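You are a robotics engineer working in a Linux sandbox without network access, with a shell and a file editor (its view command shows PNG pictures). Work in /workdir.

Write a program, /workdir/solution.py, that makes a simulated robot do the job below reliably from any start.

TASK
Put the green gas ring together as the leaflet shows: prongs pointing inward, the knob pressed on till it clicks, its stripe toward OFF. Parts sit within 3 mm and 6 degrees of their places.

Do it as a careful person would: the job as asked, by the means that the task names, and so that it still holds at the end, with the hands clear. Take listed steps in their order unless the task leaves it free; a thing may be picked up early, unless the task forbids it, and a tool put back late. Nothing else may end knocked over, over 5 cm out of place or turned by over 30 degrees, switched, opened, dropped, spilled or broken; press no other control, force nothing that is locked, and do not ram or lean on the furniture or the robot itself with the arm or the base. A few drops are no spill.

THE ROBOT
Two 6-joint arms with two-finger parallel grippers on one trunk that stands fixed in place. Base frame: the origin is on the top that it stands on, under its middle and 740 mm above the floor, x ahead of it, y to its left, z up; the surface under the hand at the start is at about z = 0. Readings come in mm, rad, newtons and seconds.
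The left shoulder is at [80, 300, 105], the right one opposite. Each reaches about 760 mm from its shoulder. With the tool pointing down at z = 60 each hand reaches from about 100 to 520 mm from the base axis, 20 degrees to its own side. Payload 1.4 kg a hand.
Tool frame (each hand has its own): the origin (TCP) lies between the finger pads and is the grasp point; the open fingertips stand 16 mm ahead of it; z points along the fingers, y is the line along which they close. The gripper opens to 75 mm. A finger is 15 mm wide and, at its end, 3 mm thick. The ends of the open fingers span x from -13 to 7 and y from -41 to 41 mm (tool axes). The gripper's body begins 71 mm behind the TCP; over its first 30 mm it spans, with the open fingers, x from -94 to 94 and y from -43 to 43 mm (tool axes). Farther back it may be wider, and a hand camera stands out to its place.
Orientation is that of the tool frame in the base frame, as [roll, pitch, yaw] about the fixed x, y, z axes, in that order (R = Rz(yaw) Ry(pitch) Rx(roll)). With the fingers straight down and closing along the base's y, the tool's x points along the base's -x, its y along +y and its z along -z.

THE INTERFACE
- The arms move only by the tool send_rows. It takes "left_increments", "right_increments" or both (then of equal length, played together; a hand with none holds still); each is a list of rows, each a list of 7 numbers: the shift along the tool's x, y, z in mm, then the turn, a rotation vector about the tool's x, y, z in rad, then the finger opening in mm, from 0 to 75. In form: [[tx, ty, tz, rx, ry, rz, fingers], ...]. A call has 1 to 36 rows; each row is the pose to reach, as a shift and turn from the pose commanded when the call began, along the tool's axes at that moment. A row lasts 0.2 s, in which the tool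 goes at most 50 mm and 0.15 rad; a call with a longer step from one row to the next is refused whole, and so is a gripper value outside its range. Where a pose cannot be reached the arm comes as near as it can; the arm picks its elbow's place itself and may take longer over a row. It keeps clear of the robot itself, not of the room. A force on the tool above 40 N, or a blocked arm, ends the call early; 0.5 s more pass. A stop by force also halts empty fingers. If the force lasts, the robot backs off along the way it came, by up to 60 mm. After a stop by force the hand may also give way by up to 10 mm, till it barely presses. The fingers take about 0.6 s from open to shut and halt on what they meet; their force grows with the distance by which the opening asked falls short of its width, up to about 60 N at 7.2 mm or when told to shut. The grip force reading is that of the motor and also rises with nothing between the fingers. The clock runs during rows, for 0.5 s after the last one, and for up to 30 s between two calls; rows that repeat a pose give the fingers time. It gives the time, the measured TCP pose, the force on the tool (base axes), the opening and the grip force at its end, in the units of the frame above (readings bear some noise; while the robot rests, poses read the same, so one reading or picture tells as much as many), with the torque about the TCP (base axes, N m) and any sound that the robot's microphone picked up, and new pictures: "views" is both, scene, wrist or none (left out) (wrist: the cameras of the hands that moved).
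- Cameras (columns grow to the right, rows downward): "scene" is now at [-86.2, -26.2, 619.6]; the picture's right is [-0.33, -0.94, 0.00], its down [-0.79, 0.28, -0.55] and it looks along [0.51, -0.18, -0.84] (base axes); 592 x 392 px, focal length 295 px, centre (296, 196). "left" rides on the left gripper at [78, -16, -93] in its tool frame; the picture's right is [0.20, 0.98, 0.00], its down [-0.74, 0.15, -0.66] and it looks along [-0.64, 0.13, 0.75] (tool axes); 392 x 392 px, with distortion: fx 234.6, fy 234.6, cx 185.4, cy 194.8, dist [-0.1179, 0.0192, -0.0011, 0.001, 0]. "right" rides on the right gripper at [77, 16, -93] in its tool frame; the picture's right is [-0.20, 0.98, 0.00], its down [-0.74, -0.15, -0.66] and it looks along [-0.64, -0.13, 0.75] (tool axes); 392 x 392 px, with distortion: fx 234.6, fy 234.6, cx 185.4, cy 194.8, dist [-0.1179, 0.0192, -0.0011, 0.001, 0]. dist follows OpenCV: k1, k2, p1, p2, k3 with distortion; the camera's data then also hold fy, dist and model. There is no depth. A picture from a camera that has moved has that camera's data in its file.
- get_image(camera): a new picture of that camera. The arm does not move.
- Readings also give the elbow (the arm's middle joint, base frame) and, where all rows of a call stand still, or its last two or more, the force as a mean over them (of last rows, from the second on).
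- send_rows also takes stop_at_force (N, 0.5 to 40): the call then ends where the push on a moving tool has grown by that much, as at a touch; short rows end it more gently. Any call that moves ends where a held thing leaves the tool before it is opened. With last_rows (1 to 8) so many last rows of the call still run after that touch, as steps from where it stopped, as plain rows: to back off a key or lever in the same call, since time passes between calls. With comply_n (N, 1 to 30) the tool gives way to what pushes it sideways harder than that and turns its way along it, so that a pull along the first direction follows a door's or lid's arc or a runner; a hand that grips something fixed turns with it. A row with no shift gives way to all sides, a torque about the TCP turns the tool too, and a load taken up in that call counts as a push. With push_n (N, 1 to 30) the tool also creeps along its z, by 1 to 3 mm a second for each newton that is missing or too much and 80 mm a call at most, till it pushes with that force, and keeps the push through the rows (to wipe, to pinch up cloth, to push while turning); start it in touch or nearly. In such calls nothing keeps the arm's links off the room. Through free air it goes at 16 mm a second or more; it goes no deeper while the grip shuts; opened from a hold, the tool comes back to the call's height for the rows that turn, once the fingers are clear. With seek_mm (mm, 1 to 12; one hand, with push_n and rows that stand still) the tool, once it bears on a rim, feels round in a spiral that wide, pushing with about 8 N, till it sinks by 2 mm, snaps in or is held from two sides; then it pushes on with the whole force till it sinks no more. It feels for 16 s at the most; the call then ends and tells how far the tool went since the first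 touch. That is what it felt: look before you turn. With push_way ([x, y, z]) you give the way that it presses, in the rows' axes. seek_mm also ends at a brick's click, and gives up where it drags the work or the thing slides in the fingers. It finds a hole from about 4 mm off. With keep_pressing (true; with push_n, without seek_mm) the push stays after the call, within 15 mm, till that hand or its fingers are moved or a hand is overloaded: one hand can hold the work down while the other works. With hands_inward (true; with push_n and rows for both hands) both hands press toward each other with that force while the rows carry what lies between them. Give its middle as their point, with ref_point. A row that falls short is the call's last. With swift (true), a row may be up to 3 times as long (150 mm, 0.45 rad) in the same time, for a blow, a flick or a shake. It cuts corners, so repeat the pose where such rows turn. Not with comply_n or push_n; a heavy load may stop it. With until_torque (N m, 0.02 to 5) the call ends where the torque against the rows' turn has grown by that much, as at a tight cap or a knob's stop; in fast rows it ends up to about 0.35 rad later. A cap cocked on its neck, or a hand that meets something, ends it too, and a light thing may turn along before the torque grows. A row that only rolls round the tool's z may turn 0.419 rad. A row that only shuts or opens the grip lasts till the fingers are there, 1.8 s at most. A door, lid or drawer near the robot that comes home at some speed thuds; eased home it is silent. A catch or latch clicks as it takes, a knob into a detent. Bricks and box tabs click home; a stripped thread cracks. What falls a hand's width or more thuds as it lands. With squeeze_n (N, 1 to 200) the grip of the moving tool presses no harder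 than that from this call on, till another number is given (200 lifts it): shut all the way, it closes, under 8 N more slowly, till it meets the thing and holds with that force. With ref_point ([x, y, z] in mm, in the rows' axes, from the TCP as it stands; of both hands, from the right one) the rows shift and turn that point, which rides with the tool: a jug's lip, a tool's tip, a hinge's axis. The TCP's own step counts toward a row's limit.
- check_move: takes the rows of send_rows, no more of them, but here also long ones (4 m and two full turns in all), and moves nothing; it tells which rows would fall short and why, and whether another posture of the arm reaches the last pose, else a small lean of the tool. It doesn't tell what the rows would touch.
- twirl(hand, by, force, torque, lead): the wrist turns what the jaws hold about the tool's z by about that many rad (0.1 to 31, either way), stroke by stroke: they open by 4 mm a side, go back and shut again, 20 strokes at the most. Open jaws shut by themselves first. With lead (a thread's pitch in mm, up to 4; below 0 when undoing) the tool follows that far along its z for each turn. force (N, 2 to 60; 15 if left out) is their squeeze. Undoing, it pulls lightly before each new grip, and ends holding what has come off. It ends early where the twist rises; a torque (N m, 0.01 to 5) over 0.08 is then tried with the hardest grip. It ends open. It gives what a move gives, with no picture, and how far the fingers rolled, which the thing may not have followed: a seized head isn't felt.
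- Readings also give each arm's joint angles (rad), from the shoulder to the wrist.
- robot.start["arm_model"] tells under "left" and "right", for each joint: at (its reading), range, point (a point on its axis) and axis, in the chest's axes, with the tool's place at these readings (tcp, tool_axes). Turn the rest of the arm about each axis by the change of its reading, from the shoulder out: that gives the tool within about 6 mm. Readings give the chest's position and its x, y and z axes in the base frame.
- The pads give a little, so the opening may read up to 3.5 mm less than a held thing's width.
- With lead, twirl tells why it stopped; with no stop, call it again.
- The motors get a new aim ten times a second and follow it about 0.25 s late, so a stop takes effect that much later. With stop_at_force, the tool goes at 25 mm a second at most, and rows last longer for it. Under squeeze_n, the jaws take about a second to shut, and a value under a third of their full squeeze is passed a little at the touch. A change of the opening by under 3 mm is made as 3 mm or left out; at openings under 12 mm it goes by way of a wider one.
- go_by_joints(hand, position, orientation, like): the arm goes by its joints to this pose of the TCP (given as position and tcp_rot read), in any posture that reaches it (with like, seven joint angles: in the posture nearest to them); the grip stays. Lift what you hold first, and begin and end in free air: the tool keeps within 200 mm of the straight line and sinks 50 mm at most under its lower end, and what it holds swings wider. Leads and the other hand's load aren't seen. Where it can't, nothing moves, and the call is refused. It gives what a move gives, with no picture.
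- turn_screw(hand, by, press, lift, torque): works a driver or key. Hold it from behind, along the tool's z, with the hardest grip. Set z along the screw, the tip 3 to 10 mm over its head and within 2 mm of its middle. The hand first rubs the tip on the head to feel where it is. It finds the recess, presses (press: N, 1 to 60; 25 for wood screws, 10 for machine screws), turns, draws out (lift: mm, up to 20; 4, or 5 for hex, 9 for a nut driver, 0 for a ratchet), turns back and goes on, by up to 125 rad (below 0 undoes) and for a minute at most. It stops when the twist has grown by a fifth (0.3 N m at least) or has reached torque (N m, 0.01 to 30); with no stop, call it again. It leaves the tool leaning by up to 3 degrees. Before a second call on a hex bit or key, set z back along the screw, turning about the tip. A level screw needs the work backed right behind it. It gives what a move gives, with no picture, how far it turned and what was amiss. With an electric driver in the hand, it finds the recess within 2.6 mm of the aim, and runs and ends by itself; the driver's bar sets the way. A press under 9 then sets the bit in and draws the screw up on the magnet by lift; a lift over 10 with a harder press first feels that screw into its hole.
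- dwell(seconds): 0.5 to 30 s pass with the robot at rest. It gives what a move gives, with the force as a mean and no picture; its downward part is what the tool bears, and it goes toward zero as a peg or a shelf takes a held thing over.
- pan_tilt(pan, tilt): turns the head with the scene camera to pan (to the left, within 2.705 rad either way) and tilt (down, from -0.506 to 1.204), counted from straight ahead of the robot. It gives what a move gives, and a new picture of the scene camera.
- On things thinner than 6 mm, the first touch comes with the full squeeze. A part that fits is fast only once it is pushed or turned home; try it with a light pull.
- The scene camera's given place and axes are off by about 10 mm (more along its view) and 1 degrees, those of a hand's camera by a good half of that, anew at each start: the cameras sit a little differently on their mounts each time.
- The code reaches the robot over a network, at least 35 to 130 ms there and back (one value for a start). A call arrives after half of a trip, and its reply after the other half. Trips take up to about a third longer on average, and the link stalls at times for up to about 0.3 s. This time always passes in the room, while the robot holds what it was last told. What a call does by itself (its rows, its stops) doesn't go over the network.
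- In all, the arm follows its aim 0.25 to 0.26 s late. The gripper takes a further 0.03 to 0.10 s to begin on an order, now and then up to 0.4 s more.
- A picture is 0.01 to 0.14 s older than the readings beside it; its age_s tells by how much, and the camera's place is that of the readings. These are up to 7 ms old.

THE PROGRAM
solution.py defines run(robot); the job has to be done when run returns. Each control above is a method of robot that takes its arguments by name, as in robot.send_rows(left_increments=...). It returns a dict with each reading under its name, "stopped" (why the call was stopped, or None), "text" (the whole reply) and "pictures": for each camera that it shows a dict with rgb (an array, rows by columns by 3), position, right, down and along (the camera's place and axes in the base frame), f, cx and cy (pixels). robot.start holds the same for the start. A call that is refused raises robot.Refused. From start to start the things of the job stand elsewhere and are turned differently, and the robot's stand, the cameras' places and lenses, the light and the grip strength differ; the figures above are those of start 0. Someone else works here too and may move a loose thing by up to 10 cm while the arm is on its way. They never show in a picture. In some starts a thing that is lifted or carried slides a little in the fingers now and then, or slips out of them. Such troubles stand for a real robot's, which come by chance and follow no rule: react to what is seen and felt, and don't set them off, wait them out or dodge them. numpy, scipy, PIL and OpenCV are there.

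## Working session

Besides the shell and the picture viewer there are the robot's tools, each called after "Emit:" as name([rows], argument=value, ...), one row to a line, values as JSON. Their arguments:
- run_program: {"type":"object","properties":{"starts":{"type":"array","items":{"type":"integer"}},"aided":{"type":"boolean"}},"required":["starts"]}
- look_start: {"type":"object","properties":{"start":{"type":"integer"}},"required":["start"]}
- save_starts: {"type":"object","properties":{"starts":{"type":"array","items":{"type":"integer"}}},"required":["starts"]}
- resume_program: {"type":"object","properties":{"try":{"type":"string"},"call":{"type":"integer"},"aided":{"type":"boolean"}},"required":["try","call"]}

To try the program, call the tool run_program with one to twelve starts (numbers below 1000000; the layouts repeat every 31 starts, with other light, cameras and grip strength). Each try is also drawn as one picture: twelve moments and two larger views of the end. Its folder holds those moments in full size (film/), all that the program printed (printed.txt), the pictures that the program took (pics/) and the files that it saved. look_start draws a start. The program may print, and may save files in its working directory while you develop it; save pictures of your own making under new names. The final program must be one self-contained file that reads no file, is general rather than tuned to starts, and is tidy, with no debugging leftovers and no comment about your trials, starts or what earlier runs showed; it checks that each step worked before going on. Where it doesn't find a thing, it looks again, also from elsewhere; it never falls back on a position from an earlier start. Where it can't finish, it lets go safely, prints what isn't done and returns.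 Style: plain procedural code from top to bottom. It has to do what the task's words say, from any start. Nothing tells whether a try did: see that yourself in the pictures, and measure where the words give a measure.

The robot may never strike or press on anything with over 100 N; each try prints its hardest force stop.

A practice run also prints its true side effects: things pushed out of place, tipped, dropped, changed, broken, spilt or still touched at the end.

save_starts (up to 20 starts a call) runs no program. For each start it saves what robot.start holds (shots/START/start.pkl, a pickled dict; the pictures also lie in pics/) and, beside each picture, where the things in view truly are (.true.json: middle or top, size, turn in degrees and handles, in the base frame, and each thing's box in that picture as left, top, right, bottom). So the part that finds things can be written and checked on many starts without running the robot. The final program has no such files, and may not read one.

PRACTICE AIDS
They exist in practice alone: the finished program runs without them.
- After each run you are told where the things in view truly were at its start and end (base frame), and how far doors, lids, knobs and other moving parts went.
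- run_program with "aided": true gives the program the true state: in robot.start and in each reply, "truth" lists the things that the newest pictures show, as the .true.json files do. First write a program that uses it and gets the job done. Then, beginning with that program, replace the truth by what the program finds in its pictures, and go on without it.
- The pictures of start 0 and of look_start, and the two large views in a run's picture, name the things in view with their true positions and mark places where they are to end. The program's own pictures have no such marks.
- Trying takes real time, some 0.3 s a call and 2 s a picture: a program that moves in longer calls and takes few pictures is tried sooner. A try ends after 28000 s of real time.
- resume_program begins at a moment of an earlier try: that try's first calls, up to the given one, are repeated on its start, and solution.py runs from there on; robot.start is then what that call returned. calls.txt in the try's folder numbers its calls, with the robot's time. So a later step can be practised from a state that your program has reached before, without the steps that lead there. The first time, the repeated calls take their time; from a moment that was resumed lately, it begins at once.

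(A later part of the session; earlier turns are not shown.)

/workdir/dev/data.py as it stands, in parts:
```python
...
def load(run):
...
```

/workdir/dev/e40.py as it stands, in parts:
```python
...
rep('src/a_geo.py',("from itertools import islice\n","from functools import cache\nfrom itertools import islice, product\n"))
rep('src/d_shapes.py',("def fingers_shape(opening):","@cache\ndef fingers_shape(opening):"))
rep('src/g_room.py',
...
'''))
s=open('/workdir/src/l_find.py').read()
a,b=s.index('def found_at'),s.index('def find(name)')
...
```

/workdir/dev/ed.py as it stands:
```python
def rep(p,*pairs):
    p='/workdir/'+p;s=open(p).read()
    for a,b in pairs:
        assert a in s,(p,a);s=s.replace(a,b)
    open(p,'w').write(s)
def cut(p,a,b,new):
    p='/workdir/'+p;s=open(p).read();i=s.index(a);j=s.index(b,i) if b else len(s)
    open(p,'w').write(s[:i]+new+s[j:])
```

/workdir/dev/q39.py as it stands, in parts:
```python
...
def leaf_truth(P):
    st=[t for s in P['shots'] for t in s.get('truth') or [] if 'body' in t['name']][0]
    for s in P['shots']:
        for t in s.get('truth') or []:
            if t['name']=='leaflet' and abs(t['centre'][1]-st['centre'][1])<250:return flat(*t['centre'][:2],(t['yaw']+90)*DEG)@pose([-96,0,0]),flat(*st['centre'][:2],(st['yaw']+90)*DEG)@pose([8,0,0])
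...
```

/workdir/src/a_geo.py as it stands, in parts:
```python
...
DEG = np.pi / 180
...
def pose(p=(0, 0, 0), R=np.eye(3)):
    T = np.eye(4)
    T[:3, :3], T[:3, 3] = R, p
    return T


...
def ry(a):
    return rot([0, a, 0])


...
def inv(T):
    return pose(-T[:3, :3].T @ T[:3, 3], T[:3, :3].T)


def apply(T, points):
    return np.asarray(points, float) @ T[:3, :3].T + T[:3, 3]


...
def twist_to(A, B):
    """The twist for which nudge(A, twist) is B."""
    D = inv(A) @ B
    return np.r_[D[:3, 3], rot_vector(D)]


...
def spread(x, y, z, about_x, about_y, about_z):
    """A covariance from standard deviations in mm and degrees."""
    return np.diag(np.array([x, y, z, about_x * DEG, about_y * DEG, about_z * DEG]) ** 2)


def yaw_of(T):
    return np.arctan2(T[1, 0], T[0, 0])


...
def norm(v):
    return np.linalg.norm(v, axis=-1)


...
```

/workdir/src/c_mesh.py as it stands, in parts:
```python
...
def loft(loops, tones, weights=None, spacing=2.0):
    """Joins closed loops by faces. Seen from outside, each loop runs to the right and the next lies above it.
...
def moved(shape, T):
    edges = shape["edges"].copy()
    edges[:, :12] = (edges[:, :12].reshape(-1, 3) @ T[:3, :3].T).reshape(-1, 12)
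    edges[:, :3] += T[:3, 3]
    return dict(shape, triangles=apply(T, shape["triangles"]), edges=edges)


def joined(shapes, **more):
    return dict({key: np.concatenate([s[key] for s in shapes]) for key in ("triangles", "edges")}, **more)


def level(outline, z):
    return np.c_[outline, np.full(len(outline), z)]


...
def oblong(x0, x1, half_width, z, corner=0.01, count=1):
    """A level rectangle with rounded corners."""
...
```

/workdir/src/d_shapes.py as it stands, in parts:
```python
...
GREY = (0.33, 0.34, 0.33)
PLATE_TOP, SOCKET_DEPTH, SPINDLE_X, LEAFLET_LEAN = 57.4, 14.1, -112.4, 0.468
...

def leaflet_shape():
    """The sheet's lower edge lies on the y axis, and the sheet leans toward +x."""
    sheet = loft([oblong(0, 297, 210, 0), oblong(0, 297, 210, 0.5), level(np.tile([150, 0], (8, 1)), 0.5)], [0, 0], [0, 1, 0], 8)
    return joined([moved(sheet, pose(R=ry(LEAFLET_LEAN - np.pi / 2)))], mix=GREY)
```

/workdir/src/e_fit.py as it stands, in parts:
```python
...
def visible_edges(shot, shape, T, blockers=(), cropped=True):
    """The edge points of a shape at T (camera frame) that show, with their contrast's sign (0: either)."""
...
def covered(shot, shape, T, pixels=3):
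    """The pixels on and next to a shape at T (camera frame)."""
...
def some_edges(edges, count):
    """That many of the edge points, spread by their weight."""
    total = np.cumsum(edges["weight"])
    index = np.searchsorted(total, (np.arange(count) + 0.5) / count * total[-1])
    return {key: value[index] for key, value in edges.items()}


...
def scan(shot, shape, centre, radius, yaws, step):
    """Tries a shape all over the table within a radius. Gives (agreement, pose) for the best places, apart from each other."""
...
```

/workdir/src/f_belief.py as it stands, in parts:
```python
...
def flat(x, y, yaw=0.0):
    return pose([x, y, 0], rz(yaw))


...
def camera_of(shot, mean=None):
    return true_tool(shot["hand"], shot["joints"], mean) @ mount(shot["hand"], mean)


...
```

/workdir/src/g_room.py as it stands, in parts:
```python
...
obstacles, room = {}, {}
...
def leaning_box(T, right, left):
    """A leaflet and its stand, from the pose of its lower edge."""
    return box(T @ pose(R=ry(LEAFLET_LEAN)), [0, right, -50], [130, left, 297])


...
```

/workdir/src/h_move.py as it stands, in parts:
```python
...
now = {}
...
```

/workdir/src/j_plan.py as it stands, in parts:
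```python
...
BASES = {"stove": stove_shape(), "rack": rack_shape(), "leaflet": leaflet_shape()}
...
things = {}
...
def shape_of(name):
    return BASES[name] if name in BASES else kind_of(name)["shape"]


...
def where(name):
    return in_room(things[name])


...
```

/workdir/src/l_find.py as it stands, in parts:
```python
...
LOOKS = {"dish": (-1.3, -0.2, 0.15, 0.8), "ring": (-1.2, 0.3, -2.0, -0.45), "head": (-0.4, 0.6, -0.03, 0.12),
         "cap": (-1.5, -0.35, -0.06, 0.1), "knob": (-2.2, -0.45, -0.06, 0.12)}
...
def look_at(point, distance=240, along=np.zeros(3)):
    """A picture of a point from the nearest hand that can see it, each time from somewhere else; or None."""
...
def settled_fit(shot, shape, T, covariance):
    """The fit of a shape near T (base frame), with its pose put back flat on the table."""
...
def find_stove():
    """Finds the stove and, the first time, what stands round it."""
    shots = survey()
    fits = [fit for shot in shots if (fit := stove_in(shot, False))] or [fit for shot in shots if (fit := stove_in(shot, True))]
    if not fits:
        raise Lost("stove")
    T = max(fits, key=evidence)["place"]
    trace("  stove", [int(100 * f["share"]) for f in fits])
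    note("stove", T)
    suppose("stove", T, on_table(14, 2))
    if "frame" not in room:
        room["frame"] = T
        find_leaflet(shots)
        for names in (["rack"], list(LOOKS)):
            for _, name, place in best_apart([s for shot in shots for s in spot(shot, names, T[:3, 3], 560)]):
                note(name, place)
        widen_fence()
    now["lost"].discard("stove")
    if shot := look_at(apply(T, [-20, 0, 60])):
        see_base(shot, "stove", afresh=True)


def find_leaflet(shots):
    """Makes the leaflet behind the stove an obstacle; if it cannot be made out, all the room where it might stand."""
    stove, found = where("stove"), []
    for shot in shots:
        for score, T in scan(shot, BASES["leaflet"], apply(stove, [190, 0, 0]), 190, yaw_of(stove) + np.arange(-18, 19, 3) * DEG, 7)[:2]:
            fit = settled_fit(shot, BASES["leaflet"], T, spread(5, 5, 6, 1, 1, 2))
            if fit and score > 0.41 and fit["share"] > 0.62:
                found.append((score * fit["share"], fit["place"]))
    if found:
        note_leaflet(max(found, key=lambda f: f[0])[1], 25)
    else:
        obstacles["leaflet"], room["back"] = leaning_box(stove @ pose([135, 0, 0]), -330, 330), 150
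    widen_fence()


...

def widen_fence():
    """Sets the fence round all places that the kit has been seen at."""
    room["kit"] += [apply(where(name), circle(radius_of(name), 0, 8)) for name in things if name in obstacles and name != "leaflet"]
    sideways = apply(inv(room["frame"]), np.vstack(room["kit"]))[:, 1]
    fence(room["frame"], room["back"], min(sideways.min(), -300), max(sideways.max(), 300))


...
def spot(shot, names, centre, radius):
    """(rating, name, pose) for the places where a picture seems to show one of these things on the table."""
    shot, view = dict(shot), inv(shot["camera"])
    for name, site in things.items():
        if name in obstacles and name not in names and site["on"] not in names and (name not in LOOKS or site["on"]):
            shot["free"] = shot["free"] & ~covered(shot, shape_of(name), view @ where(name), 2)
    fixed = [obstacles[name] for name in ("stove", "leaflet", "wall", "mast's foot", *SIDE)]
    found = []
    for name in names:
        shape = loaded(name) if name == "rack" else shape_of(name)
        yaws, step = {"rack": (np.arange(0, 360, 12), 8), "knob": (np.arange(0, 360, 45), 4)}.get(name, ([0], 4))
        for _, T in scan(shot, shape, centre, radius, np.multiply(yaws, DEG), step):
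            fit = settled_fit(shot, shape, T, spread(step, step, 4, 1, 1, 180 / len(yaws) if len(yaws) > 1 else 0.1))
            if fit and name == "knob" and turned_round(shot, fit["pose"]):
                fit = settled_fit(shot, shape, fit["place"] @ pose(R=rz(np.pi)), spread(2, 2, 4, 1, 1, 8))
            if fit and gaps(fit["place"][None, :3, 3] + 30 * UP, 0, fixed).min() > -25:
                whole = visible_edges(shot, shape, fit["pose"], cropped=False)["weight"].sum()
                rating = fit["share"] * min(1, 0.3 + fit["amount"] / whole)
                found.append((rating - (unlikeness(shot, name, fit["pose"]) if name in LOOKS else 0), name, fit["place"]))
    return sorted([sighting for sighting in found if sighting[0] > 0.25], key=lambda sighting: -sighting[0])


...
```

```bash
cd /workdir; cat src/m_run.py; cat dev/t5.py | head -5; cat dev/q39.py; cat dev/q40.py; cat dev/v0.py
```

```text
# ---------------------------------------------------------------------------
# The job
# ---------------------------------------------------------------------------

MOST_SETBACKS, MOST_SECONDS = 14, 2700


def begin(robot):
    now.clear()
    now.update({"robot": robot, "reading": robot.start, "aim": {}, "held": {}, "calibrated": set(), "setbacks": 0,
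                "opening": {hand: 75.0 for hand in SIDE}, "sag": {hand: np.zeros(6) for hand in SIDE},
                "lost": {"stove", "leaflet", "rack", *LOOKS}, "last place": {}, "searched": set(), "looks": 0, "surveys": 0,
                "failed grips": [], "leg": None, "amiss": set(), "snaps": 0, "caution": 1.0})
    begin_belief()
    begin_room()
    things.clear()
    things.update({name: dict(pose=slot, on="rack") for name, slot in zip(PRONGS, SLOTS)})
    for hand in SIDE:
        take_aim(hand)
        with suppress(Setback):
            rest(hand, folded_posture(joints(hand)[0]))


def fetch(name, site, choices):
    """Picks up a part, if it is still where it was; else only learns where it is."""
    for hand in {leg["hand"] for leg in choices[:1]} - now["calibrated"]:
        park(other(hand))
        return calibrate(hand)
    leg, before = approach(name, site, choices), where(name)
    if leg is None:
        return
    see_thing(snap(leg["hand"]), name, 5)
    if norm((where(name) - before)[:3, 3]) < 15:
        trace("LEG", name, leg["hand"], leg["cost"], round(-np.arcsin(leg['grip']['pose'][2,0])/DEG), leg['grip']['width'] + (leg['grip']['clear'] == 46), site['on'], site['pose'][:2,3].round())
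        now["leg"] = leg
        take(name, leg, site)


def spare_sites(hand):
    """Bare places where the held part can be left, easy ones first."""
    held = now["held"][hand]
    rated = [(found[0][0], site) for site in bare_sites(held["name"], tool(hand)[:3, 3])
             for found in stances(hand, held["name"], site, [dict(held["grip"], pose=inv(held["pose"]))], 0) if found]
    return [site for _, site in sorted(rated, key=lambda r: r[0])]


def deliver(hand):
    """Puts the held part at its site or, where that has failed, back or on the bare table, to be taken anew."""
    held = now["held"][hand]
    held["sites"] = held["sites"] or spare_sites(hand)
    if not held["sites"]:
        raise Hopeless(f"there is no room for the {held['name']}")
    name, site = held["name"], held["sites"][0]
    put(hand, site)
    now["leg"] = None
    if site is held["target"]:
        now["failed grips"].clear()
    if site["on"] and name != "knob":
        check_placed(name, None if name in PRONGS and held["loosened"] else snap(hand))
    elif name in PRONGS:
        lose(name)


def final_check():
    """Looks once more at the parts that lie loose on top."""
    for socket in SOCKETS[:2]:
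        across = (where("stove") @ socket)[:3, 1]
        shot = look_at(apply(where("stove"), [0, 0, 90]), 220, across)
        for name in ["cap"] + [name for name in PRONGS if abs(where(name)[:3, 1] @ across) > 0.7]:
            check_placed(name, shot)
    trace("knob", shot and see_placed(shot, "knob", things["knob"]) and "")


def step():
    """Does the next thing that is needed. True when the job is done."""
    unsought = [name for name in ("rack", *LOOKS) if name in now["lost"] - now["searched"]]
    fallen = [name for name in PRONGS if name in now["lost"]]
    name = next((name for name in ORDER if not seated(name)), None)
    if "stove" in now["lost"]:
        find_stove()
    elif "leaflet" in now["lost"]:
        measure_leaflet()
    elif unsought:
        now["searched"].add(unsought[0])
        find(unsought[0])
    elif now["held"]:
        deliver(*now["held"])
    elif name is None:
        final_check()
        return True
    elif name in PRONGS and "rack" in now["lost"]:
        find("rack")
    elif fallen:
        find_prong(fallen[0])
    elif name in now["lost"]:
        find(name)
    elif astray := [name for name in PRONGS if not things[name]["on"]] + sorted(now["amiss"]):
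        fetch(*plan_part(astray[0]))
    else:
        fetch(*(plan_prong() if name in PRONGS else plan_part(name)))
    return False


def lose(name):
    now["lost"].add(name)
    now["searched"].discard(name)
    if name in ORDER and name in things:
        now["last place"][name] = where(name)[:3, 3] * [1, 1, 0]
        if things[name]["on"] or name in PRONGS:
            obstacles[name, "perhaps"] = obstacles[name]
        forget(name)


def recover(setback):
    """Notes what is lost and gets the hands up and clear."""
    if now["leg"]:
        now["failed grips"].append((now["leg"]["hand"], now["leg"]["grip"]))
    if isinstance(setback, Lost):
        lose(setback.name)
    else:
        for held in now["held"].values():
            held["sites"] = [] if hangs_loose(held) else held["sites"][1:]
    for hand in SIDE:
        if hand in now["held"] and not holding(hand):
            held = now["held"].pop(hand)
            now["last place"][held["name"]] = (tool(hand) @ held["pose"])[:3, 3] * [1, 1, 0]
            lose(held["name"])
        if hand not in now["held"] and now["opening"][hand] == 0:
            set_fingers(hand, min(reading(hand, "gripper_width") + 14, 75))
        if tool(hand)[2, 3] < 150:
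            lift(hand)


def work():
    """Goes step by step till the job is done, and tries again after a setback."""
    while now["setbacks"] < MOST_SETBACKS and now["reading"]["time_s"] < MOST_SECONDS:
        try:
            if step():
                return
        except Setback as setback:
            trace("SETBACK", setback)
            now["setbacks"] += 1
            with suppress(Setback):
                recover(setback)
    raise Hopeless("too much went wrong")


def set_aside(hand):
    """Leaves the held part on a bare place of the table or, failing that, on what is under it."""
    for site in spare_sites(hand)[:4]:
        with suppress(Setback):
            if hand in now["held"] and holding(hand):
                put(hand, site)
    with suppress(Setback):
        if hand in now["held"]:
            press(hand, 2)
            press(hand, 2)
            set_fingers(hand, now["held"].pop(hand)["grip"]["opening"])


def run(robot):
    begin(robot)
    try:
        work()
    except Hopeless as reason:
        print(f"Giving up: {reason}.")
    for hand in SIDE:
        if hand in now["held"]:
            set_aside(hand)
        with suppress(Setback):
            if not park(hand):
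                lift(hand)
    todo = [name for name in ORDER if not seated(name)]
    print("Not done: " + ", ".join(todo) if todo else "The gas ring is put together.")
_run=run
_survey=survey
def survey():
    S=_survey()
    for s in S[:6]:s['n']=len(SHOTS);SHOTS.append(dict(shot=dict(s),fits=[],t=now['reading']['time_s']))
from v0 import *
import re
def leaf_truth(P):
    st=[t for s in P['shots'] for t in s.get('truth') or [] if 'body' in t['name']][0]
    for s in P['shots']:
        for t in s.get('truth') or []:
            if t['name']=='leaflet' and abs(t['centre'][1]-st['centre'][1])<250:return flat(*t['centre'][:2],(t['yaw']+90)*DEG)@pose([-96,0,0]),flat(*st['centre'][:2],(st['yaw']+90)*DEG)@pose([8,0,0])
if __name__=='__main__':
  for d in sorted(glob.glob('/workdir/runs/030*')+glob.glob('/workdir/runs/02[78]*')):
    P=pickle.load(open(d+'/log.pkl','rb'));S=P['log'][-1];T,St=leaf_truth(P)
    l=[x for x in open(d+'/trace.txt') if '  leaflet' in x]
    U=S['things'].get('leaflet',{}).get('pose')
    print(d[-12:],'true rel stove',twist_to(St,T)[:2].round(),round(twist_to(St,T)[5]/DEG),'err',None if U is None else (twist_to(T,U)[:2].round(),round(twist_to(T,U)[5]/DEG)),l and l[0].strip()[-52:],T[:2,3].round())
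from q39 import *
ims=[]
for r in '027_start11 027_start14 027_start65 027_start79 030_start125 030_start137 030_start149 027_start9 028_start115'.split():
    P=pickle.load(open(f'/workdir/runs/{r}/log.pkl','rb'))
    l=[x for x in open(f'/workdir/runs/{r}/trace.txt') if '  leaflet' in x][0];i=int(l.split()[1][1:]);x=P['shots'][i]
    im=draw(x['shot'],[(f['shape'],f['fit']['pose']) for f in x['fits'][-1:] if f['fit']],1.5,(0,0,392,292));cv2.putText(im,r,(5,20),0,.7,(255,0,255),2);ims.append(im)
save('a',grid(ims,3))
import pickle,time,glob
for f in sorted(glob.glob('/workdir/src/*.py')): exec(compile(open(f).read(),f,'exec'))
from data import load,save,grid,ortho
def trace(*a):pass
np.set_printoptions(precision=2, suppress=True, linewidth=200)
def draw(shot,items,sc=3,box=None):
    im=cv2.resize(shot['rgb'],None,fx=sc,fy=sc,interpolation=cv2.INTER_CUBIC)
    for it in items:
        shape,T=it[:2]
        if len(it)>3 and it[3] is not None:shot=dict(shot,free=np.unpackbits(it[3])[:shot['free'].size].reshape(shot['free'].shape)>0)
        e=visible_edges(shot,shape,T,it[2] if len(it)>2 else ())
        if not len(e['points']):continue
        uv=project(shot,apply(T,e['points']))
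        for (u,v),s in zip(uv,e['sign']):
            cv2.circle(im,(int(round((u+.5)*sc-.5)),int(round((v+.5)*sc-.5))),1 if sc>2 else 0,(255,0,0) if s else (0,255,0),-1)
    if box is not None: im=im[max(0,int(box[1]*sc)):int(box[3]*sc),max(0,int(box[0]*sc)):int(box[2]*sc)]
    return np.ascontiguousarray(im)
def ba(build,P,free,obs,reaches=(3,3,2,2,1.5,1.5),pw=0.05,verbose=True):
    """obs: dicts with shot,T,guess,prior,blockers(optional),group(optional: shared object pose given C cam pose)"""
    P={k:v+(np.random.rand()*.01 if k in free else 0) for k,v in P.items()}
    for reach in reaches:
        M=build(P);dM=[]
        for k in free:
            for e in (1e-4,-1e-4):
                M2=build({**P,k:P[k]+e})
                if M2['edges'].shape==M['edges'].shape:break
            dM.append((M2['edges'][:,:3]-M['edges'][:,:3])/e)
        dM=np.stack(dM,-1);n=len(free)
        Z=[]
        for o in obs:
            e=visible_edges(o['shot'],M,o['T'],o.get('blockers',()))
            if len(e['index'])<10:continue
            off,clear,J=match_edges(o['shot'],M,e,o['T'],reach)
            Jp=(J[:,:3,None]*dM[e['index']]).sum(1)
            Z.append([o,off,clear*e['weight'],J,Jp,np.zeros(6),e['weight'].sum()])
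        dp=np.zeros(n)
        for it in range(4):
            H=np.eye(n)*pw;g=np.zeros(n);tmp=[];sh=[]
            for z in Z:
                o,off,c,J,Jp,st,am=z
                miss=off-J@st-Jp@dp;w=c/(1+(miss/(.4*reach))**2)**2
                A=np.linalg.inv((J.T*w)@J+o['prior']);B=(J.T*w)@Jp;b=(J.T*w)@off+o['prior']@twist_to(o['T'],o['guess'])
                H+=(Jp.T*w)@Jp-B.T@A@B;g+=(Jp.T*w)@off-B.T@A@b;tmp.append((A,B,b))
                o['share']=(c*np.exp(-.5*(miss/.7)**2)).sum()/am;sh.append(o['share'])
                o['info']=(J.T*w)@J
            dp=np.linalg.solve(H,g)
            for z,(A,B,b) in zip(Z,tmp):z[5]=A@(b-B@dp)
        for z in Z:z[0]['T']=nudge(z[0]['T'],z[5])
        for k,d in zip(free,dp):P[k]+=d
        if verbose:print(reach,'share %.3f'%np.mean(sh),'max step %.2f'%abs(dp).max())
    sd=np.sqrt(np.diag(np.linalg.inv(H)))
    print(', '.join(f'{k}={P[k]:.2f}({s:.2f})' for k,s in zip(free,sd)))
    return P
def scatter(x,y,c=None,title='',W=520,H=400):
    x,y=np.asarray(x,float),np.asarray(y,float);im=np.full((H,W,3),255,np.uint8)
    c=np.zeros(len(x)) if c is None else np.asarray(c,float)
    col=cv2.applyColorMap((255*(c-c.min())/(np.ptp(c)+1e-9)).astype(np.uint8)[:,None],cv2.COLORMAP_JET)[:,0,::-1]
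    X=lambda v:int(50+(W-60)*(v-x.min())/(np.ptp(x)+1e-9));Y=lambda v:int(H-25-(H-50)*(v-y.min())/(np.ptp(y)+1e-9))
    for k in np.linspace(0,1,6):
        u,v=x.min()+k*np.ptp(x),y.min()+k*np.ptp(y)
        cv2.line(im,(X(u),25),(X(u),H-25),(225,)*3);cv2.line(im,(50,Y(v)),(W-10,Y(v)),(225,)*3)
        cv2.putText(im,'%.3g'%u,(X(u)-25,H-8),0,.4,(0,0,0));cv2.putText(im,'%.3g'%v,(2,Y(v)),0,.4,(0,0,0))
    for a,b,k in zip(x,y,col):cv2.circle(im,(X(a),Y(b)),2,tuple(map(int,k)),-1)
    cv2.putText(im,title+' c %.3g..%.3g'%(c.min(),c.max()),(50,15),0,.5,(0,0,0));return im

def state(run,k=0):
    S=pickle.load(open(f'/workdir/runs/{run}/log.pkl','rb'))['log'][k]
    for n in ('things','obstacles','belief','now','room'):globals()[n].clear();globals()[n].update(S[n])
    print(S['why'])
```

```bash
cd /workdir/dev; export OMP_NUM_THREADS=1 OPENBLAS_NUM_THREADS=1; cat q41.py; python3 q41.py; ls ../shots | wc -l; ls ../shots | head -70 | tr '\n' ' '; ls ../runs | tail -60 | tr '\n' ' '
```

```text
from q39 import *
ims=[]
for r in '030_start149 030_start140 028_start105 028_start114'.split():
    P=pickle.load(open(f'/workdir/runs/{r}/log.pkl','rb'))
    l=[x for x in open(f'/workdir/runs/{r}/trace.txt') if '  leaflet' in x][0];i=int(l.split()[1][1:]);x=P['shots'][i]
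    T=x['fits'][-1]['fit']['pose']@pose(R=ry(LEAFLET_LEAN-np.pi/2))
    X,Y=np.meshgrid(np.arange(300,-10,-.5),np.arange(220,-220,-.5),indexing='ij')
    im=sample(x['shot']['rgb'],project(x['shot'],apply(T,np.dstack([X,Y,0*X]))))
    for y in range(-200,201,50):cv2.putText(im,str(y),(int((220-y)*2)-10,615),0,.4,(255,0,0));cv2.line(im,((220-y)*2,0),((220-y)*2,600),(255,0,0),1)
    for y in range(0,300,50):cv2.putText(im,str(y),(0,int((300-y)*2)),0,.4,(255,0,0));cv2.line(im,(0,(300-y)*2),(880,(300-y)*2),(255,0,0),1)
    ims.append(im)
save('a',grid(ims,2))
34
0 1 10 11 12 13 14 15 16 17 18 19 2 20 21 22 23 24 25 26 27 28 29 3 30 31 32 33 4 5 6 7 8 9 023_start34 023_start47 023_start48 024_start32 024_start34 024_start48 025_start32 025_start34 025_start47 025_start48 025_start57 025_start65 025_start70 025_start79 026_start13 026_start19 026_start32 026_start34 026_start47 026_start48 026_start57 026_start70 027_start11 027_start14 027_start15 027_start2 027_start20 027_start23 027_start5 027_start6 027_start65 027_start70 027_start79 027_start9 028_start100 028_start103 028_start105 028_start114 028_start115 028_start117 028_start118 028_start119 028_start122 028_start93 028_start94 028_start97 029_start0 029_start13 030_start125 030_start131 030_start134 030_start137 030_start140 030_start142 030_start143 030_start144 030_start149 030_start151 030_start152 030_start154 
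```

View /workdir/v/a.png

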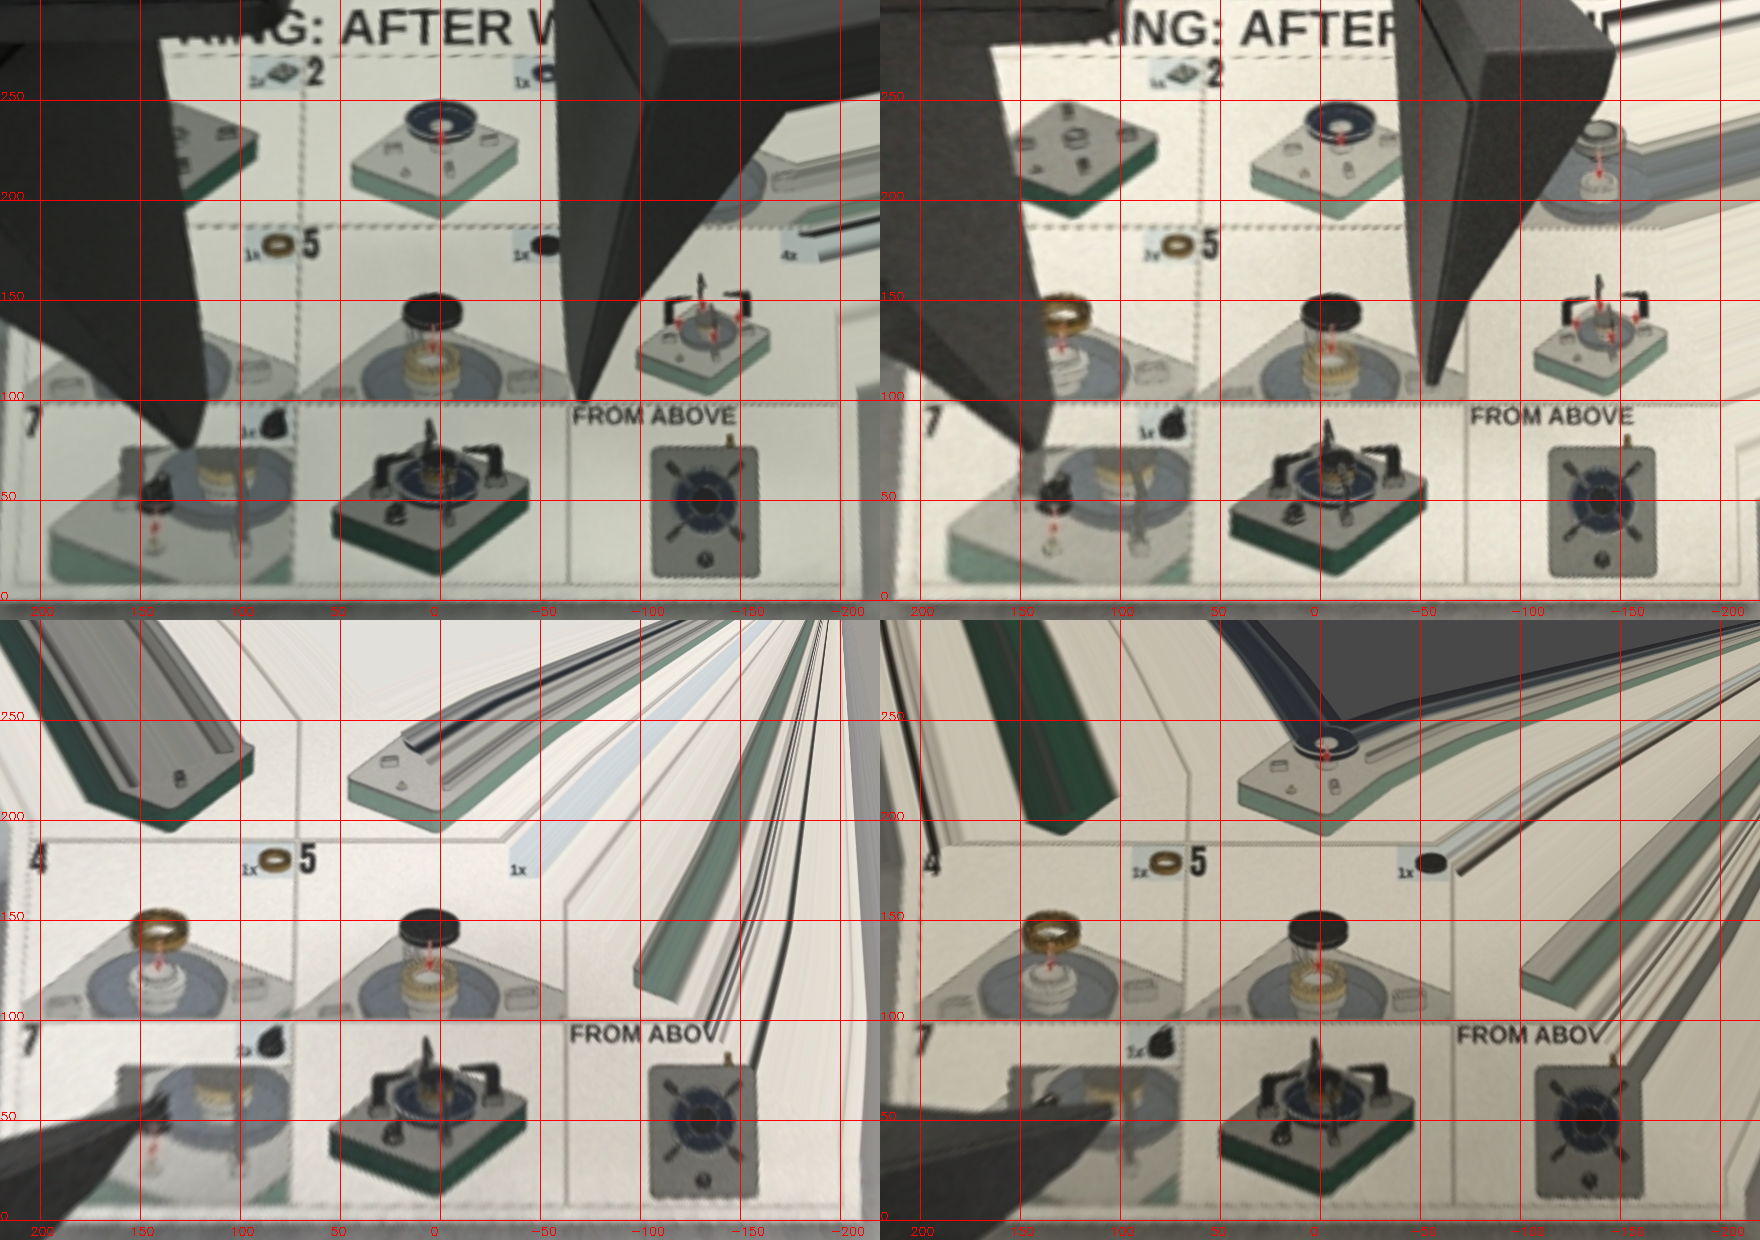

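```bash
cd /workdir; cp -r src dev/src_bak9; cat dev/ed.py; cat > /tmp/e.py <<'EOF'
import sys;sys.path.insert(0,'/workdir/dev')
from ed import *
cut('src/d_shapes.py','def leaflet_shape():','\n\n\n' if False else None,'') if False else None
s=open('/workdir/src/d_shapes.py').read()
i=s.index('def leaflet_shape():')
s=s[:i]+'''def leaflet_shape():
    """The sheet's lower edge lies on the y axis, and it leans toward +x. Its last two drawings show as dark patches."""
    def patch(outline, z, tone):
        return loft([level(outline, z), level(np.tile(np.mean(outline, axis=0), (len(outline), 1)), z)], [tone], [1, 0], 4)

    sheet = loft([oblong(0, 297, 210, 0), oblong(0, 297, 210, 0.5), level(np.tile([150, 0], (8, 1)), 0.5)], [0, 0], [0, 1, 0], 8)
    drawings = [[(12, -162), (77, -162), (77, -108), (12, -108)], [(12, -2), (46, -47), (60, -47), (76, -2), (47, 51), (33, 51)]]
    return moved(joined([sheet] + [patch(outline, 1, -1) for outline in drawings], mix=GREY), pose(R=ry(LEAFLET_LEAN - np.pi / 2)))


'''
open('/workdir/src/d_shapes.py','w').write(s)
s=open('/workdir/src/l_find.py').read()
a=s.index('def find_leaflet(shots):');b=s.index('def widen_fence():')
s=s[:a]+'''def apart_from(shot, names):
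    """The same picture with the pixels of these things left out."""
    covers = [covered(shot, shape_of(name), inv(shot["camera"]) @ where(name), 2) for name in names]
    return dict(shot, free=shot["free"] & ~np.any(covers, axis=0))


def find_leaflet(shots, pad):
    """Makes the leaflet behind the stove an obstacle, if one of these pictures shows it."""
    stove, found = where("stove"), []
    for shot in shots:
        shot = apart_from(shot, [name for name in things if name in obstacles and name != "leaflet"])
        for score, T in scan(shot, BASES["leaflet"], apply(stove, [190, 0, 0]), 190, yaw_of(stove) + np.arange(-18, 19, 3) * DEG, 6)[:2]:
            fit = settled_fit(shot, BASES["leaflet"], T, spread(5, 5, 6, 1, 1, 2))
            trace("  leaflet", score, fit and fit["share"], fit and fit["amount"], T[:2, 3])
            if fit and score > 0.41 and fit["share"] > 0.62:
                found.append((score * fit["share"], fit["place"]))
    if found:
        T = max(found, key=lambda f: f[0])[1]
        things["leaflet"] = dict(pose=T, on=None)
        obstacles["leaflet"] = leaning_box(T @ pose([-pad, 0, 0]), -210 - pad, 210 + pad)
        room["back"] = (inv(room["frame"]) @ T)[0, 3]
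    widen_fence()
    return bool(found)


def measure_leaflet():
    """Takes a closer look at the leaflet."""
    T = where("leaflet") if "leaflet" in things else where("stove") @ pose([190, 0, 0])
    for _ in range(3):
        shot = look_at(apply(T, [20, -50, 45]), 320)
        if shot and find_leaflet([shot], 8):
            break
    now["lost"].discard("leaflet")


'''+s[b:]
s=s.replace('''        room["frame"] = T
        find_leaflet(shots)
''','''        room.update(frame=T, back=150)
        obstacles["leaflet"] = leaning_box(T @ pose([135, 0, 0]), -330, 330)
        find_leaflet(shots, 25)
''')
s=s.replace('''    shot, view = dict(shot), inv(shot["camera"])
    for name, site in things.items():
        if name in obstacles and name not in names and site["on"] not in names and (name not in LOOKS or site["on"]):
            shot["free"] = shot["free"] & ~covered(shot, shape_of(name), view @ where(name), 2)
''','''    shot = apart_from(shot, [name for name, site in things.items() if name in obstacles and name not in names
                             and site["on"] not in names and (name not in LOOKS or site["on"])])
''')
open('/workdir/src/l_find.py','w').write(s)
EOF
python3 /tmp/e.py; cd dev; cat > q42.py <<'EOF'
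from v0 import *
import sys
def truths(P):
    al=[t for s in P['shots'] for t in s.get('truth') or []]
    return al
def ltruth(n):
    import json
    best=None
    for f in glob.glob(f'/workdir/shots/{n%31}/**/*.true.json',recursive=True):
        J=json.load(open(f));J=J['things'] if isinstance(J,dict) else J
        st=[t for t in J if 'body' in t['name']]
        for t in J:
            if t['name']=='leaflet' and st and abs(t['centre'][1]-st[0]['centre'][1])<250:best=flat(*t['centre'][:2],(t['yaw']+90)*DEG)@pose([-96,0,0])
    return best
out=[]
def trace(*a):out.append(a)
runs=sorted(glob.glob('/workdir/runs/030*')+glob.glob('/workdir/runs/02[78]*'))
for d in runs[int(sys.argv[1])::2]:
    P=pickle.load(open(d+'/log.pkl','rb'));S=P['log'][-1];n=int(d.split('start')[1])
    for k in ('things','obstacles','belief','now','room'):globals()[k].clear();globals()[k].update(S[k])
    st=things['stove'];things.clear();things['stove']=st
    from q39 import leaf_truth
    try:T=leaf_truth(P)[0]
    except Exception:T=ltruth(n)
    heads=[s['shot'] for s in P['shots'] if 'hand' not in s['shot']][:6]
    l=[x for x in open(d+'/trace.txt') if '  leaflet' in x]
    hs=[P['shots'][int(l[0].split()[1][1:])]['shot']] if l else []
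    for h in hs:h['camera']=camera_of(h)
    print(d[-12:],n%31,'rel',None if T is None else twist_to(where('stove'),T)[:2].round())
    for tag,shots in (('head',heads),('hand',hs)):
        out.clear();things.pop('leaflet',None);t0=time.time();ok=find_leaflet(shots,8)
        e=ok and T is not None and twist_to(T,where('leaflet'))
        print('    ',tag,ok,e if e is False else (e[:2].round(),round(e[5]/DEG)),'%.1fs'%(time.time()-t0),' '.join('%s%d/%d/%d'%('*' if T is not None and norm(o[4]-T[:2,3])<28 else '',100*o[1],100*(o[2] or 0),o[3] or 0) for o in out))
EOF
export OMP_NUM_THREADS=1 OPENBLAS_NUM_THREADS=1; python3 q42.py 0 > o0.txt 2>&1 & python3 q42.py 1 > o1.txt 2>&1; wait; cat o0.txt o1.txt
```

```text
def rep(p,*pairs):
    p='/workdir/'+p;s=open(p).read()
    for a,b in pairs:
        assert a in s,(p,a);s=s.replace(a,b)
    open(p,'w').write(s)
def cut(p,a,b,new):
    p='/workdir/'+p;s=open(p).read();i=s.index(a);j=s.index(b,i) if b else len(s)
    open(p,'w').write(s[:i]+new+s[j:])
/027_start11 11 rel [161.  -9.]
     head True (array([ 23., -21.]), -2) 2.3s 
     hand False False 1.4s 
/027_start15 15 rel [191. -30.]
     head True (array([28.,  5.]), 2) 2.6s 
     hand True (array([12., -1.]), 0) 1.6s 
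/027_start20 20 rel [163.  17.]
     head True (array([21., 15.]), 1) 2.9s 
     hand True (array([17., -2.]), 0) 0.9s 
s/027_start5 5 rel [239. -53.]
     head True (array([-4., 14.]), 1) 2.0s 
     hand False False 0.7s 
/027_start65 3 rel [179. -15.]
     head True (array([12., -9.]), 0) 3.4s 
     hand False False 1.9s 
/027_start79 17 rel [165.  -5.]
     head True (array([28.,  1.]), -1) 2.3s 
Traceback (most recent call last):
  File "/workdir/dev/q42.py", line 31, in <module>
    out.clear();things.pop('leaflet',None);t0=time.time();ok=find_leaflet(shots,8)
                                                             ~~~~~~~~~~~~^^^^^^^^^
  File "/workdir/src/l_find.py", line 151, in find_leaflet
    for score, T in scan(shot, BASES["leaflet"], apply(stove, [190, 0, 0]), 190, yaw_of(stove) + np.arange(-18, 19, 3) * DEG, 6)[:2]:
                    ~~~~^^^^^^^^^^^^^^^^^^^^^^^^^^^^^^^^^^^^^^^^^^^^^^^^^^^^^^^^^^^^^^^^^^^^^^^^^^^^^^^^^^^^^^^^^^^^^^^^^^^^^^^^
  File "/workdir/src/e_fit.py", line 227, in scan
    edges = some_edges(visible_edges(shot, shape, T, cropped=False), 80)
  File "/workdir/src/e_fit.py", line 141, in some_edges
    index = np.searchsorted(total, (np.arange(count) + 0.5) / count * total[-1])
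                                                                      ~~~~~^^^^
IndexError: index -1 is out of bounds for axis 0 with size 0
/027_start14 14 rel [188.  19.]
     head True (array([5., 6.]), 1) 2.4s 
     hand True (array([14.,  3.]), 0) 1.7s 
s/027_start2 2 rel [190. -16.]
     head True (array([22.,  8.]), 1) 2.7s 
     hand False False 1.6s 
/027_start23 23 rel [165. -15.]
     head True (array([11.,  5.]), -1) 2.8s 
     hand False False 1.6s 
s/027_start6 6 rel [140.  82.]
     head True (array([0., 8.]), 0) 2.7s 
     hand True (array([9., 1.]), 0) 0.7s 
/027_start70 8 rel [155.  49.]
     head True (array([ -7., -12.]), 1) 2.4s 
     hand True (array([1., 1.]), 0) 0.6s 
s/027_start9 9 rel [172.  82.]
     head True (array([15., -3.]), 0) 2.3s 
     hand False False 1.4s 
028_start103 10 rel [220.  22.]
     head True (array([ 16., -11.]), -1) 2.7s 
     hand True (array([ 2., -1.]), -1) 0.7s 
028_start114 21 rel [168. -74.]
     head False False 2.4s 
     hand False False 0.9s 
028_start117 24 rel [169.  37.]
     head True (array([ 0., -6.]), 0) 2.9s 
     hand True (array([14., -5.]), 1) 0.9s 
028_start119 26 rel None
     head True False 3.4s 
     hand False False 1.1s 
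/028_start93 0 rel [193.   7.]
     head True (array([26.,  1.]), -2) 2.8s 
     hand True (array([12., -2.]), 0) 0.9s 
/028_start97 4 rel [164. -58.]
     head True (array([14., -6.]), 1) 2.9s 
     hand False False 0.8s 
030_start131 7 rel [204.  49.]
     head True (array([ 29., -15.]), 0) 2.9s 
     hand True (array([  4., -14.]), -2) 0.8s 
030_start137 13 rel [172. -56.]
     head True (array([  6., -11.]), -1) 3.1s 
     hand False False 1.5s 
030_start142 18 rel [213. -11.]
     head False False 2.5s 
     hand False False 0.0s 
030_start144 20 rel [165.  26.]
     head True (array([ -0., -11.]), 0) 3.0s 
     hand False False 1.5s 
030_start151 27 rel [168. -42.]
     head True (array([-2.,  3.]), 1) 2.3s 
     hand False False 1.3s 
030_start154 30 rel [184.  80.]
     head True (array([13., -4.]), 1) 2.7s 
     hand False False 0.8s 
```

```bash
cd /workdir/dev; python3 - <<'EOF'
from ed import *
rep('src/e_fit.py',('''            edges = some_edges(visible_edges(shot, shape, T, cropped=False), 80)
''','''            edges = visible_edges(shot, shape, T, cropped=False)
            if len(edges["weight"]) == 0:
                continue
            edges = some_edges(edges, 80)
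'''))
rep('dev/q42.py',('def trace(*a):out.append(a)','import v0;v0.trace=lambda *a:out.append(a)'))
EOF
export OMP_NUM_THREADS=1 OPENBLAS_NUM_THREADS=1; python3 q42.py 0 > o0.txt 2>&1 & python3 q42.py 1 > o1.txt 2>&1; wait; cat o0.txt o1.txt | cut -c1-200
```

```text
/027_start11 11 rel [161.  -9.]
     head True (array([ 23., -21.]), -2) 2.5s 17/27/47 14/21/35 48/76/62 27/28/70 44/83/51 24/39/45 17/27/47 15/30/33 57/80/70 29/35/74 *61/75/70 27/32/66
     hand False False 1.3s *35/59/118 32/26/136
/027_start15 15 rel [191. -30.]
     head True (array([28.,  5.]), 2) 1.9s 4/7/53 3/3/54 *45/69/86 22/30/71 43/63/76 24/26/90 4/9/53 3/3/54 *57/75/93 26/26/93 52/71/90 27/25/94
     hand True (array([12., -1.]), 0) 1.1s *43/68/140 33/22/149
/027_start20 20 rel [163.  17.]
     head True (array([21., 15.]), 1) 2.4s *39/83/63 19/24/56 *68/80/105 28/40/93 *58/83/99 28/36/88 *39/79/62 20/26/56 *69/82/105 28/37/99 *63/81/105 27/22/97
     hand True (array([17., -2.]), 0) 0.8s *49/79/127 28/35/135
s/027_start5 5 rel [239. -53.]
     head True (array([-4., 14.]), 1) 2.1s 3/9/48 *49/71/86 27/36/95 *40/72/71 24/32/92 3/8/48 *57/74/93 28/38/99 *56/78/93 24/27/87
     hand False False 0.8s *40/79/130 23/31/137
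/027_start65 3 rel [179. -15.]
     head True (array([12., -9.]), 0) 3.6s *52/77/76 24/34/85 *64/83/97 28/34/86 *54/79/87 26/36/89 *52/78/75 23/34/84 *64/84/97 28/33/86 *55/79/87 26/35/92
     hand False False 1.9s *37/66/121 34/33/114
/027_start79 17 rel [165.  -5.]
     head True (array([28.,  1.]), -1) 2.9s 43/77/70 28/39/66 50/79/82 29/32/69 *50/80/79 28/32/85 44/75/70 28/37/66 50/77/82 29/32/69 *50/79/79 29/40/89
     hand False False 1.3s *40/83/127 31/33/91
028_start100 7 rel [207.  56.]
     head True (array([22.,  4.]), -1) 2.8s *56/79/78 30/32/72 *61/80/79 29/33/77 *55/81/68 31/30/75 *56/79/78 30/33/72 *60/80/79 30/25/82 *55/82/68 31/30/75
     hand True (array([  3., -12.]), -3) 0.8s *46/80/116 22/23/109
028_start105 12 rel [206. -14.]
     head True (array([19., -1.]), -1) 3.1s *57/81/89 27/35/75 *60/82/99 28/35/97 *51/81/78 25/29/87 *57/81/88 27/36/75 *60/82/99 28/35/97 *52/82/78 25/26/87
     hand True (array([  5., -13.]), -2) 0.8s *42/79/115 22/35/99
028_start115 22 rel [155. 125.]
     head True (array([19., 18.]), 0) 3.0s 47/81/71 22/26/74 *58/82/101 23/37/90 *54/81/89 26/33/82 47/81/71 22/24/75 *58/82/101 23/36/90 *54/82/89 27/33/82
     hand False False 0.8s *33/82/100 31/43/101
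028_start118 25 rel [167. -30.]
     head True (array([ 3., -5.]), 2) 2.5s *37/80/39 17/22/54 *47/72/59 20/40/51 *44/73/56 23/43/49 *37/79/38 18/22/54 *56/76/68 25/26/68 *59/80/74 26/39/64
     hand True (array([12., -0.]), 1) 0.8s *45/79/128 24/33/125
028_start122 29 rel [199. -36.]
     head True (array([-31.,  -0.]), 0) 3.0s 56/77/81 32/41/86 56/76/86 30/36/92 34/67/43 24/31/68 59/77/87 33/40/86 57/76/88 29/36/92 34/67/43 24/32/68
     hand True (array([-1., -6.]), 0) 0.8s *57/76/139 22/23/105
/028_start94 1 rel [172. -14.]
     head True (array([-12., -15.]), 0) 1.3s *30/73/46 20/32/65 18/34/56 *18/63/40 *48/66/69 21/26/78 *53/75/72 25/23/73
     hand True (array([-7., -3.]), 0) 0.5s *55/77/138 23/30/123
030_start125 1 rel [182. -35.]
     head True (array([  6., -12.]), -1) 1.6s *57/79/82 29/34/89 *53/73/81 29/34/87 *58/80/81 28/34/90 *53/75/81 30/33/87
     hand False False 1.0s *32/69/110 29/30/110
030_start134 10 rel [218.  23.]
     head True (array([ 11., -11.]), 1) 2.0s *60/83/79 27/40/78 *58/71/81 27/39/79 49/62/69 24/28/64 *60/83/79 27/41/78 *57/73/81 26/39/82 50/62/69 25/32/63
     hand True (array([ 5., -2.]), 0) 0.5s *44/79/128 28/31/113
030_start140 16 rel [193.  96.]
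     head True (array([-2., 21.]), 0) 1.9s *56/72/71 29/37/80 *60/73/74 34/35/81 8/10/58 4/7/57 *57/74/71 30/36/80 *60/74/75 33/35/80 8/9/58 4/7/57
     hand True (array([-4.,  1.]), 1) 0.5s *50/80/125 22/36/68
030_start143 19 rel [ 187. -101.]
     head True (array([-20.,   3.]), -1) 2.0s *55/76/89 25/29/89 *56/77/93 25/31/88 10/20/56 7/12/56 *55/77/87 25/30/89 *56/77/91 25/31/88 11/21/56 7/13/56
     hand True (array([ 3., -4.]), 0) 0.7s *55/79/128 26/32/128
030_start149 25 rel [166. -32.]
     head True (array([13., -2.]), 1) 2.2s *56/80/80 27/37/69 *59/77/79 26/35/67 *35/71/38 15/26/57 *57/82/80 27/38/69 *58/77/79 26/35/67 *35/70/38 15/26/44
     hand True (array([12.,  2.]), 1) 0.6s *47/76/132 23/22/112
030_start152 28 rel [194.  28.]
     head True (array([-0., 29.]), 0) 1.8s 59/77/72 23/30/67 63/76/74 26/28/77 47/71/53 26/21/61 59/78/72 23/29/67 62/76/74 25/28/77 47/71/53 26/20/62
     hand False False 0.5s *33/80/100 26/41/103
/027_start14 14 rel [188.  19.]
     head True (array([5., 6.]), 1) 2.4s 18/23/45 17/40/31 *46/77/61 25/28/62 *43/80/52 23/32/50 19/22/45 17/38/31 *62/82/75 32/42/62 *65/86/77 29/38/64
     hand True (array([14.,  3.]), 0) 1.5s *42/75/128 34/25/130
s/027_start2 2 rel [190. -16.]
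     head True (array([22.,  8.]), 1) 2.7s *47/80/71 23/31/80 *51/69/91 27/33/80 *48/69/84 25/33/85 *47/80/71 22/30/80 *51/69/93 26/33/80 *48/70/84 26/30/86
     hand False False 1.1s *40/68/134 33/29/137
/027_start23 23 rel [165. -15.]
     head True (array([11.,  5.]), -1) 2.6s 46/71/66 22/33/75 *54/76/84 26/37/79 *59/82/81 27/36/75 46/72/66 22/38/60 *54/77/84 26/37/79 *60/81/81 27/39/78
     hand False False 1.5s *36/74/107 31/27/122
s/027_start6 6 rel [140.  82.]
     head True (array([0., 8.]), 0) 3.2s *44/79/66 27/34/72 *45/81/69 28/34/77 *34/79/56 27/33/60 *44/80/65 26/34/72 *45/81/69 28/33/77 *35/81/56 27/33/60
     hand True (array([9., 1.]), 0) 1.0s *45/72/125 24/42/81
/027_start70 8 rel [155.  49.]
     head True (array([ -7., -12.]), 1) 3.0s *41/73/52 22/20/58 *50/80/85 26/23/85 *51/81/85 27/34/85 *40/74/52 23/20/58 *50/80/85 27/23/85 *52/81/88 28/30/73
     hand True (array([1., 1.]), 0) 0.9s *43/73/120 29/28/120
s/027_start9 9 rel [172.  82.]
     head True (array([15., -3.]), 0) 2.2s 15/21/42 12/23/44 *42/79/51 23/28/58 *33/83/42 22/21/61 15/21/42 12/18/32 *61/83/68 27/26/70 *63/85/69 27/27/71
     hand False False 1.3s *40/74/131 30/27/127
028_start103 10 rel [220.  22.]
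     head True (array([ 16., -11.]), -1) 3.1s *58/86/67 28/39/57 *67/86/78 30/41/74 *67/87/77 32/47/70 *58/86/67 28/39/57 *67/86/78 30/40/74 *67/87/77 31/37/74
     hand True (array([ 2., -1.]), -1) 0.9s *41/75/128 26/28/127
028_start114 21 rel [168. -74.]
     head False False 2.7s 32/49/76 29/30/84 *39/51/90 27/28/91 *40/68/71 22/30/63 33/48/75 29/31/83 *39/47/89 27/27/91 *40/67/71 22/30/62
     hand False False 0.7s *40/80/111 22/35/95
028_start117 24 rel [169.  37.]
     head True (array([ 0., -6.]), 0) 2.6s *39/73/56 20/23/69 *51/74/82 23/23/89 *52/75/80 22/35/88 *39/74/56 21/23/69 *57/74/87 23/23/89 *59/75/88 23/37/92
     hand True (array([14., -5.]), 1) 0.6s *50/75/131 21/44/70
028_start119 26 rel None
     head True False 3.1s 53/77/72 27/36/60 57/81/84 27/27/75 48/72/80 26/34/68 53/76/72 26/35/60 57/79/84 27/25/75 49/72/81 26/35/68
     hand False False 0.9s 41/36/62 40/79/108
/028_start93 0 rel [193.   7.]
     head True (array([26.,  1.]), -2) 2.7s 51/77/84 29/31/85 *57/78/87 29/37/71 *37/80/44 26/32/71 53/79/87 29/31/85 *56/77/87 29/35/90 *38/79/44 26/32/71
     hand True (array([12., -2.]), 0) 0.9s *48/83/112 24/35/105
/028_start97 4 rel [164. -58.]
     head True (array([14., -6.]), 1) 2.7s *59/82/81 27/33/71 *56/78/89 29/34/78 *47/76/74 28/31/83 *60/82/81 27/33/72 *56/79/89 30/36/78 *47/75/74 27/31/83
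     hand False False 0.5s *34/80/119 26/35/110
030_start131 7 rel [204.  49.]
     head True (array([ 29., -15.]), 0) 2.0s *58/84/69 31/38/78 63/86/80 34/39/79 63/85/79 30/34/73 *56/84/69 31/32/76 62/86/80 32/39/79 63/86/79 30/40/77
     hand True (array([  4., -14.]), -2) 0.6s *51/81/118 20/34/97
030_start137 13 rel [172. -56.]
     head True (array([  6., -11.]), -1) 2.1s *50/70/86 25/30/87 *61/74/93 29/34/83 *52/79/74 24/38/65 *51/70/86 25/29/87 *61/74/93 27/34/83 *52/79/74 24/38/65
     hand False False 1.0s *38/65/121 35/27/130
030_start142 18 rel [213. -11.]
     head False False 3.0s 49/57/75 28/31/70 50/51/74 26/29/69 36/57/38 19/20/54 49/57/75 29/31/70 51/51/74 29/29/69 37/57/38 19/22/54
     hand False False 0.0s 
030_start144 20 rel [165.  26.]
     head True (array([ -0., -11.]), 0) 3.6s *60/82/105 27/32/102 *64/82/107 25/24/100 *44/73/61 18/16/82 *60/82/105 27/31/101 *64/80/107 28/24/99 *44/73/61 18/16/83
     hand False False 2.0s *32/74/109 30/25/117
030_start151 27 rel [168. -42.]
     head True (array([-2.,  3.]), 1) 1.8s *56/83/79 27/31/87 *58/85/91 28/33/82 *53/84/74 25/34/73 *57/84/79 27/31/88 *57/84/88 29/34/82 *53/84/80 25/35/73
     hand False False 0.9s *38/72/115 37/29/118
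030_start154 30 rel [184.  80.]
     head True (array([13., -4.]), 1) 1.9s *59/80/87 26/23/77 *64/82/87 28/38/82 *54/82/69 25/34/57 *59/81/87 26/24/77 *65/82/87 27/33/82 *54/83/69 24/28/73
     hand False False 0.6s *34/79/109 28/32/84
```

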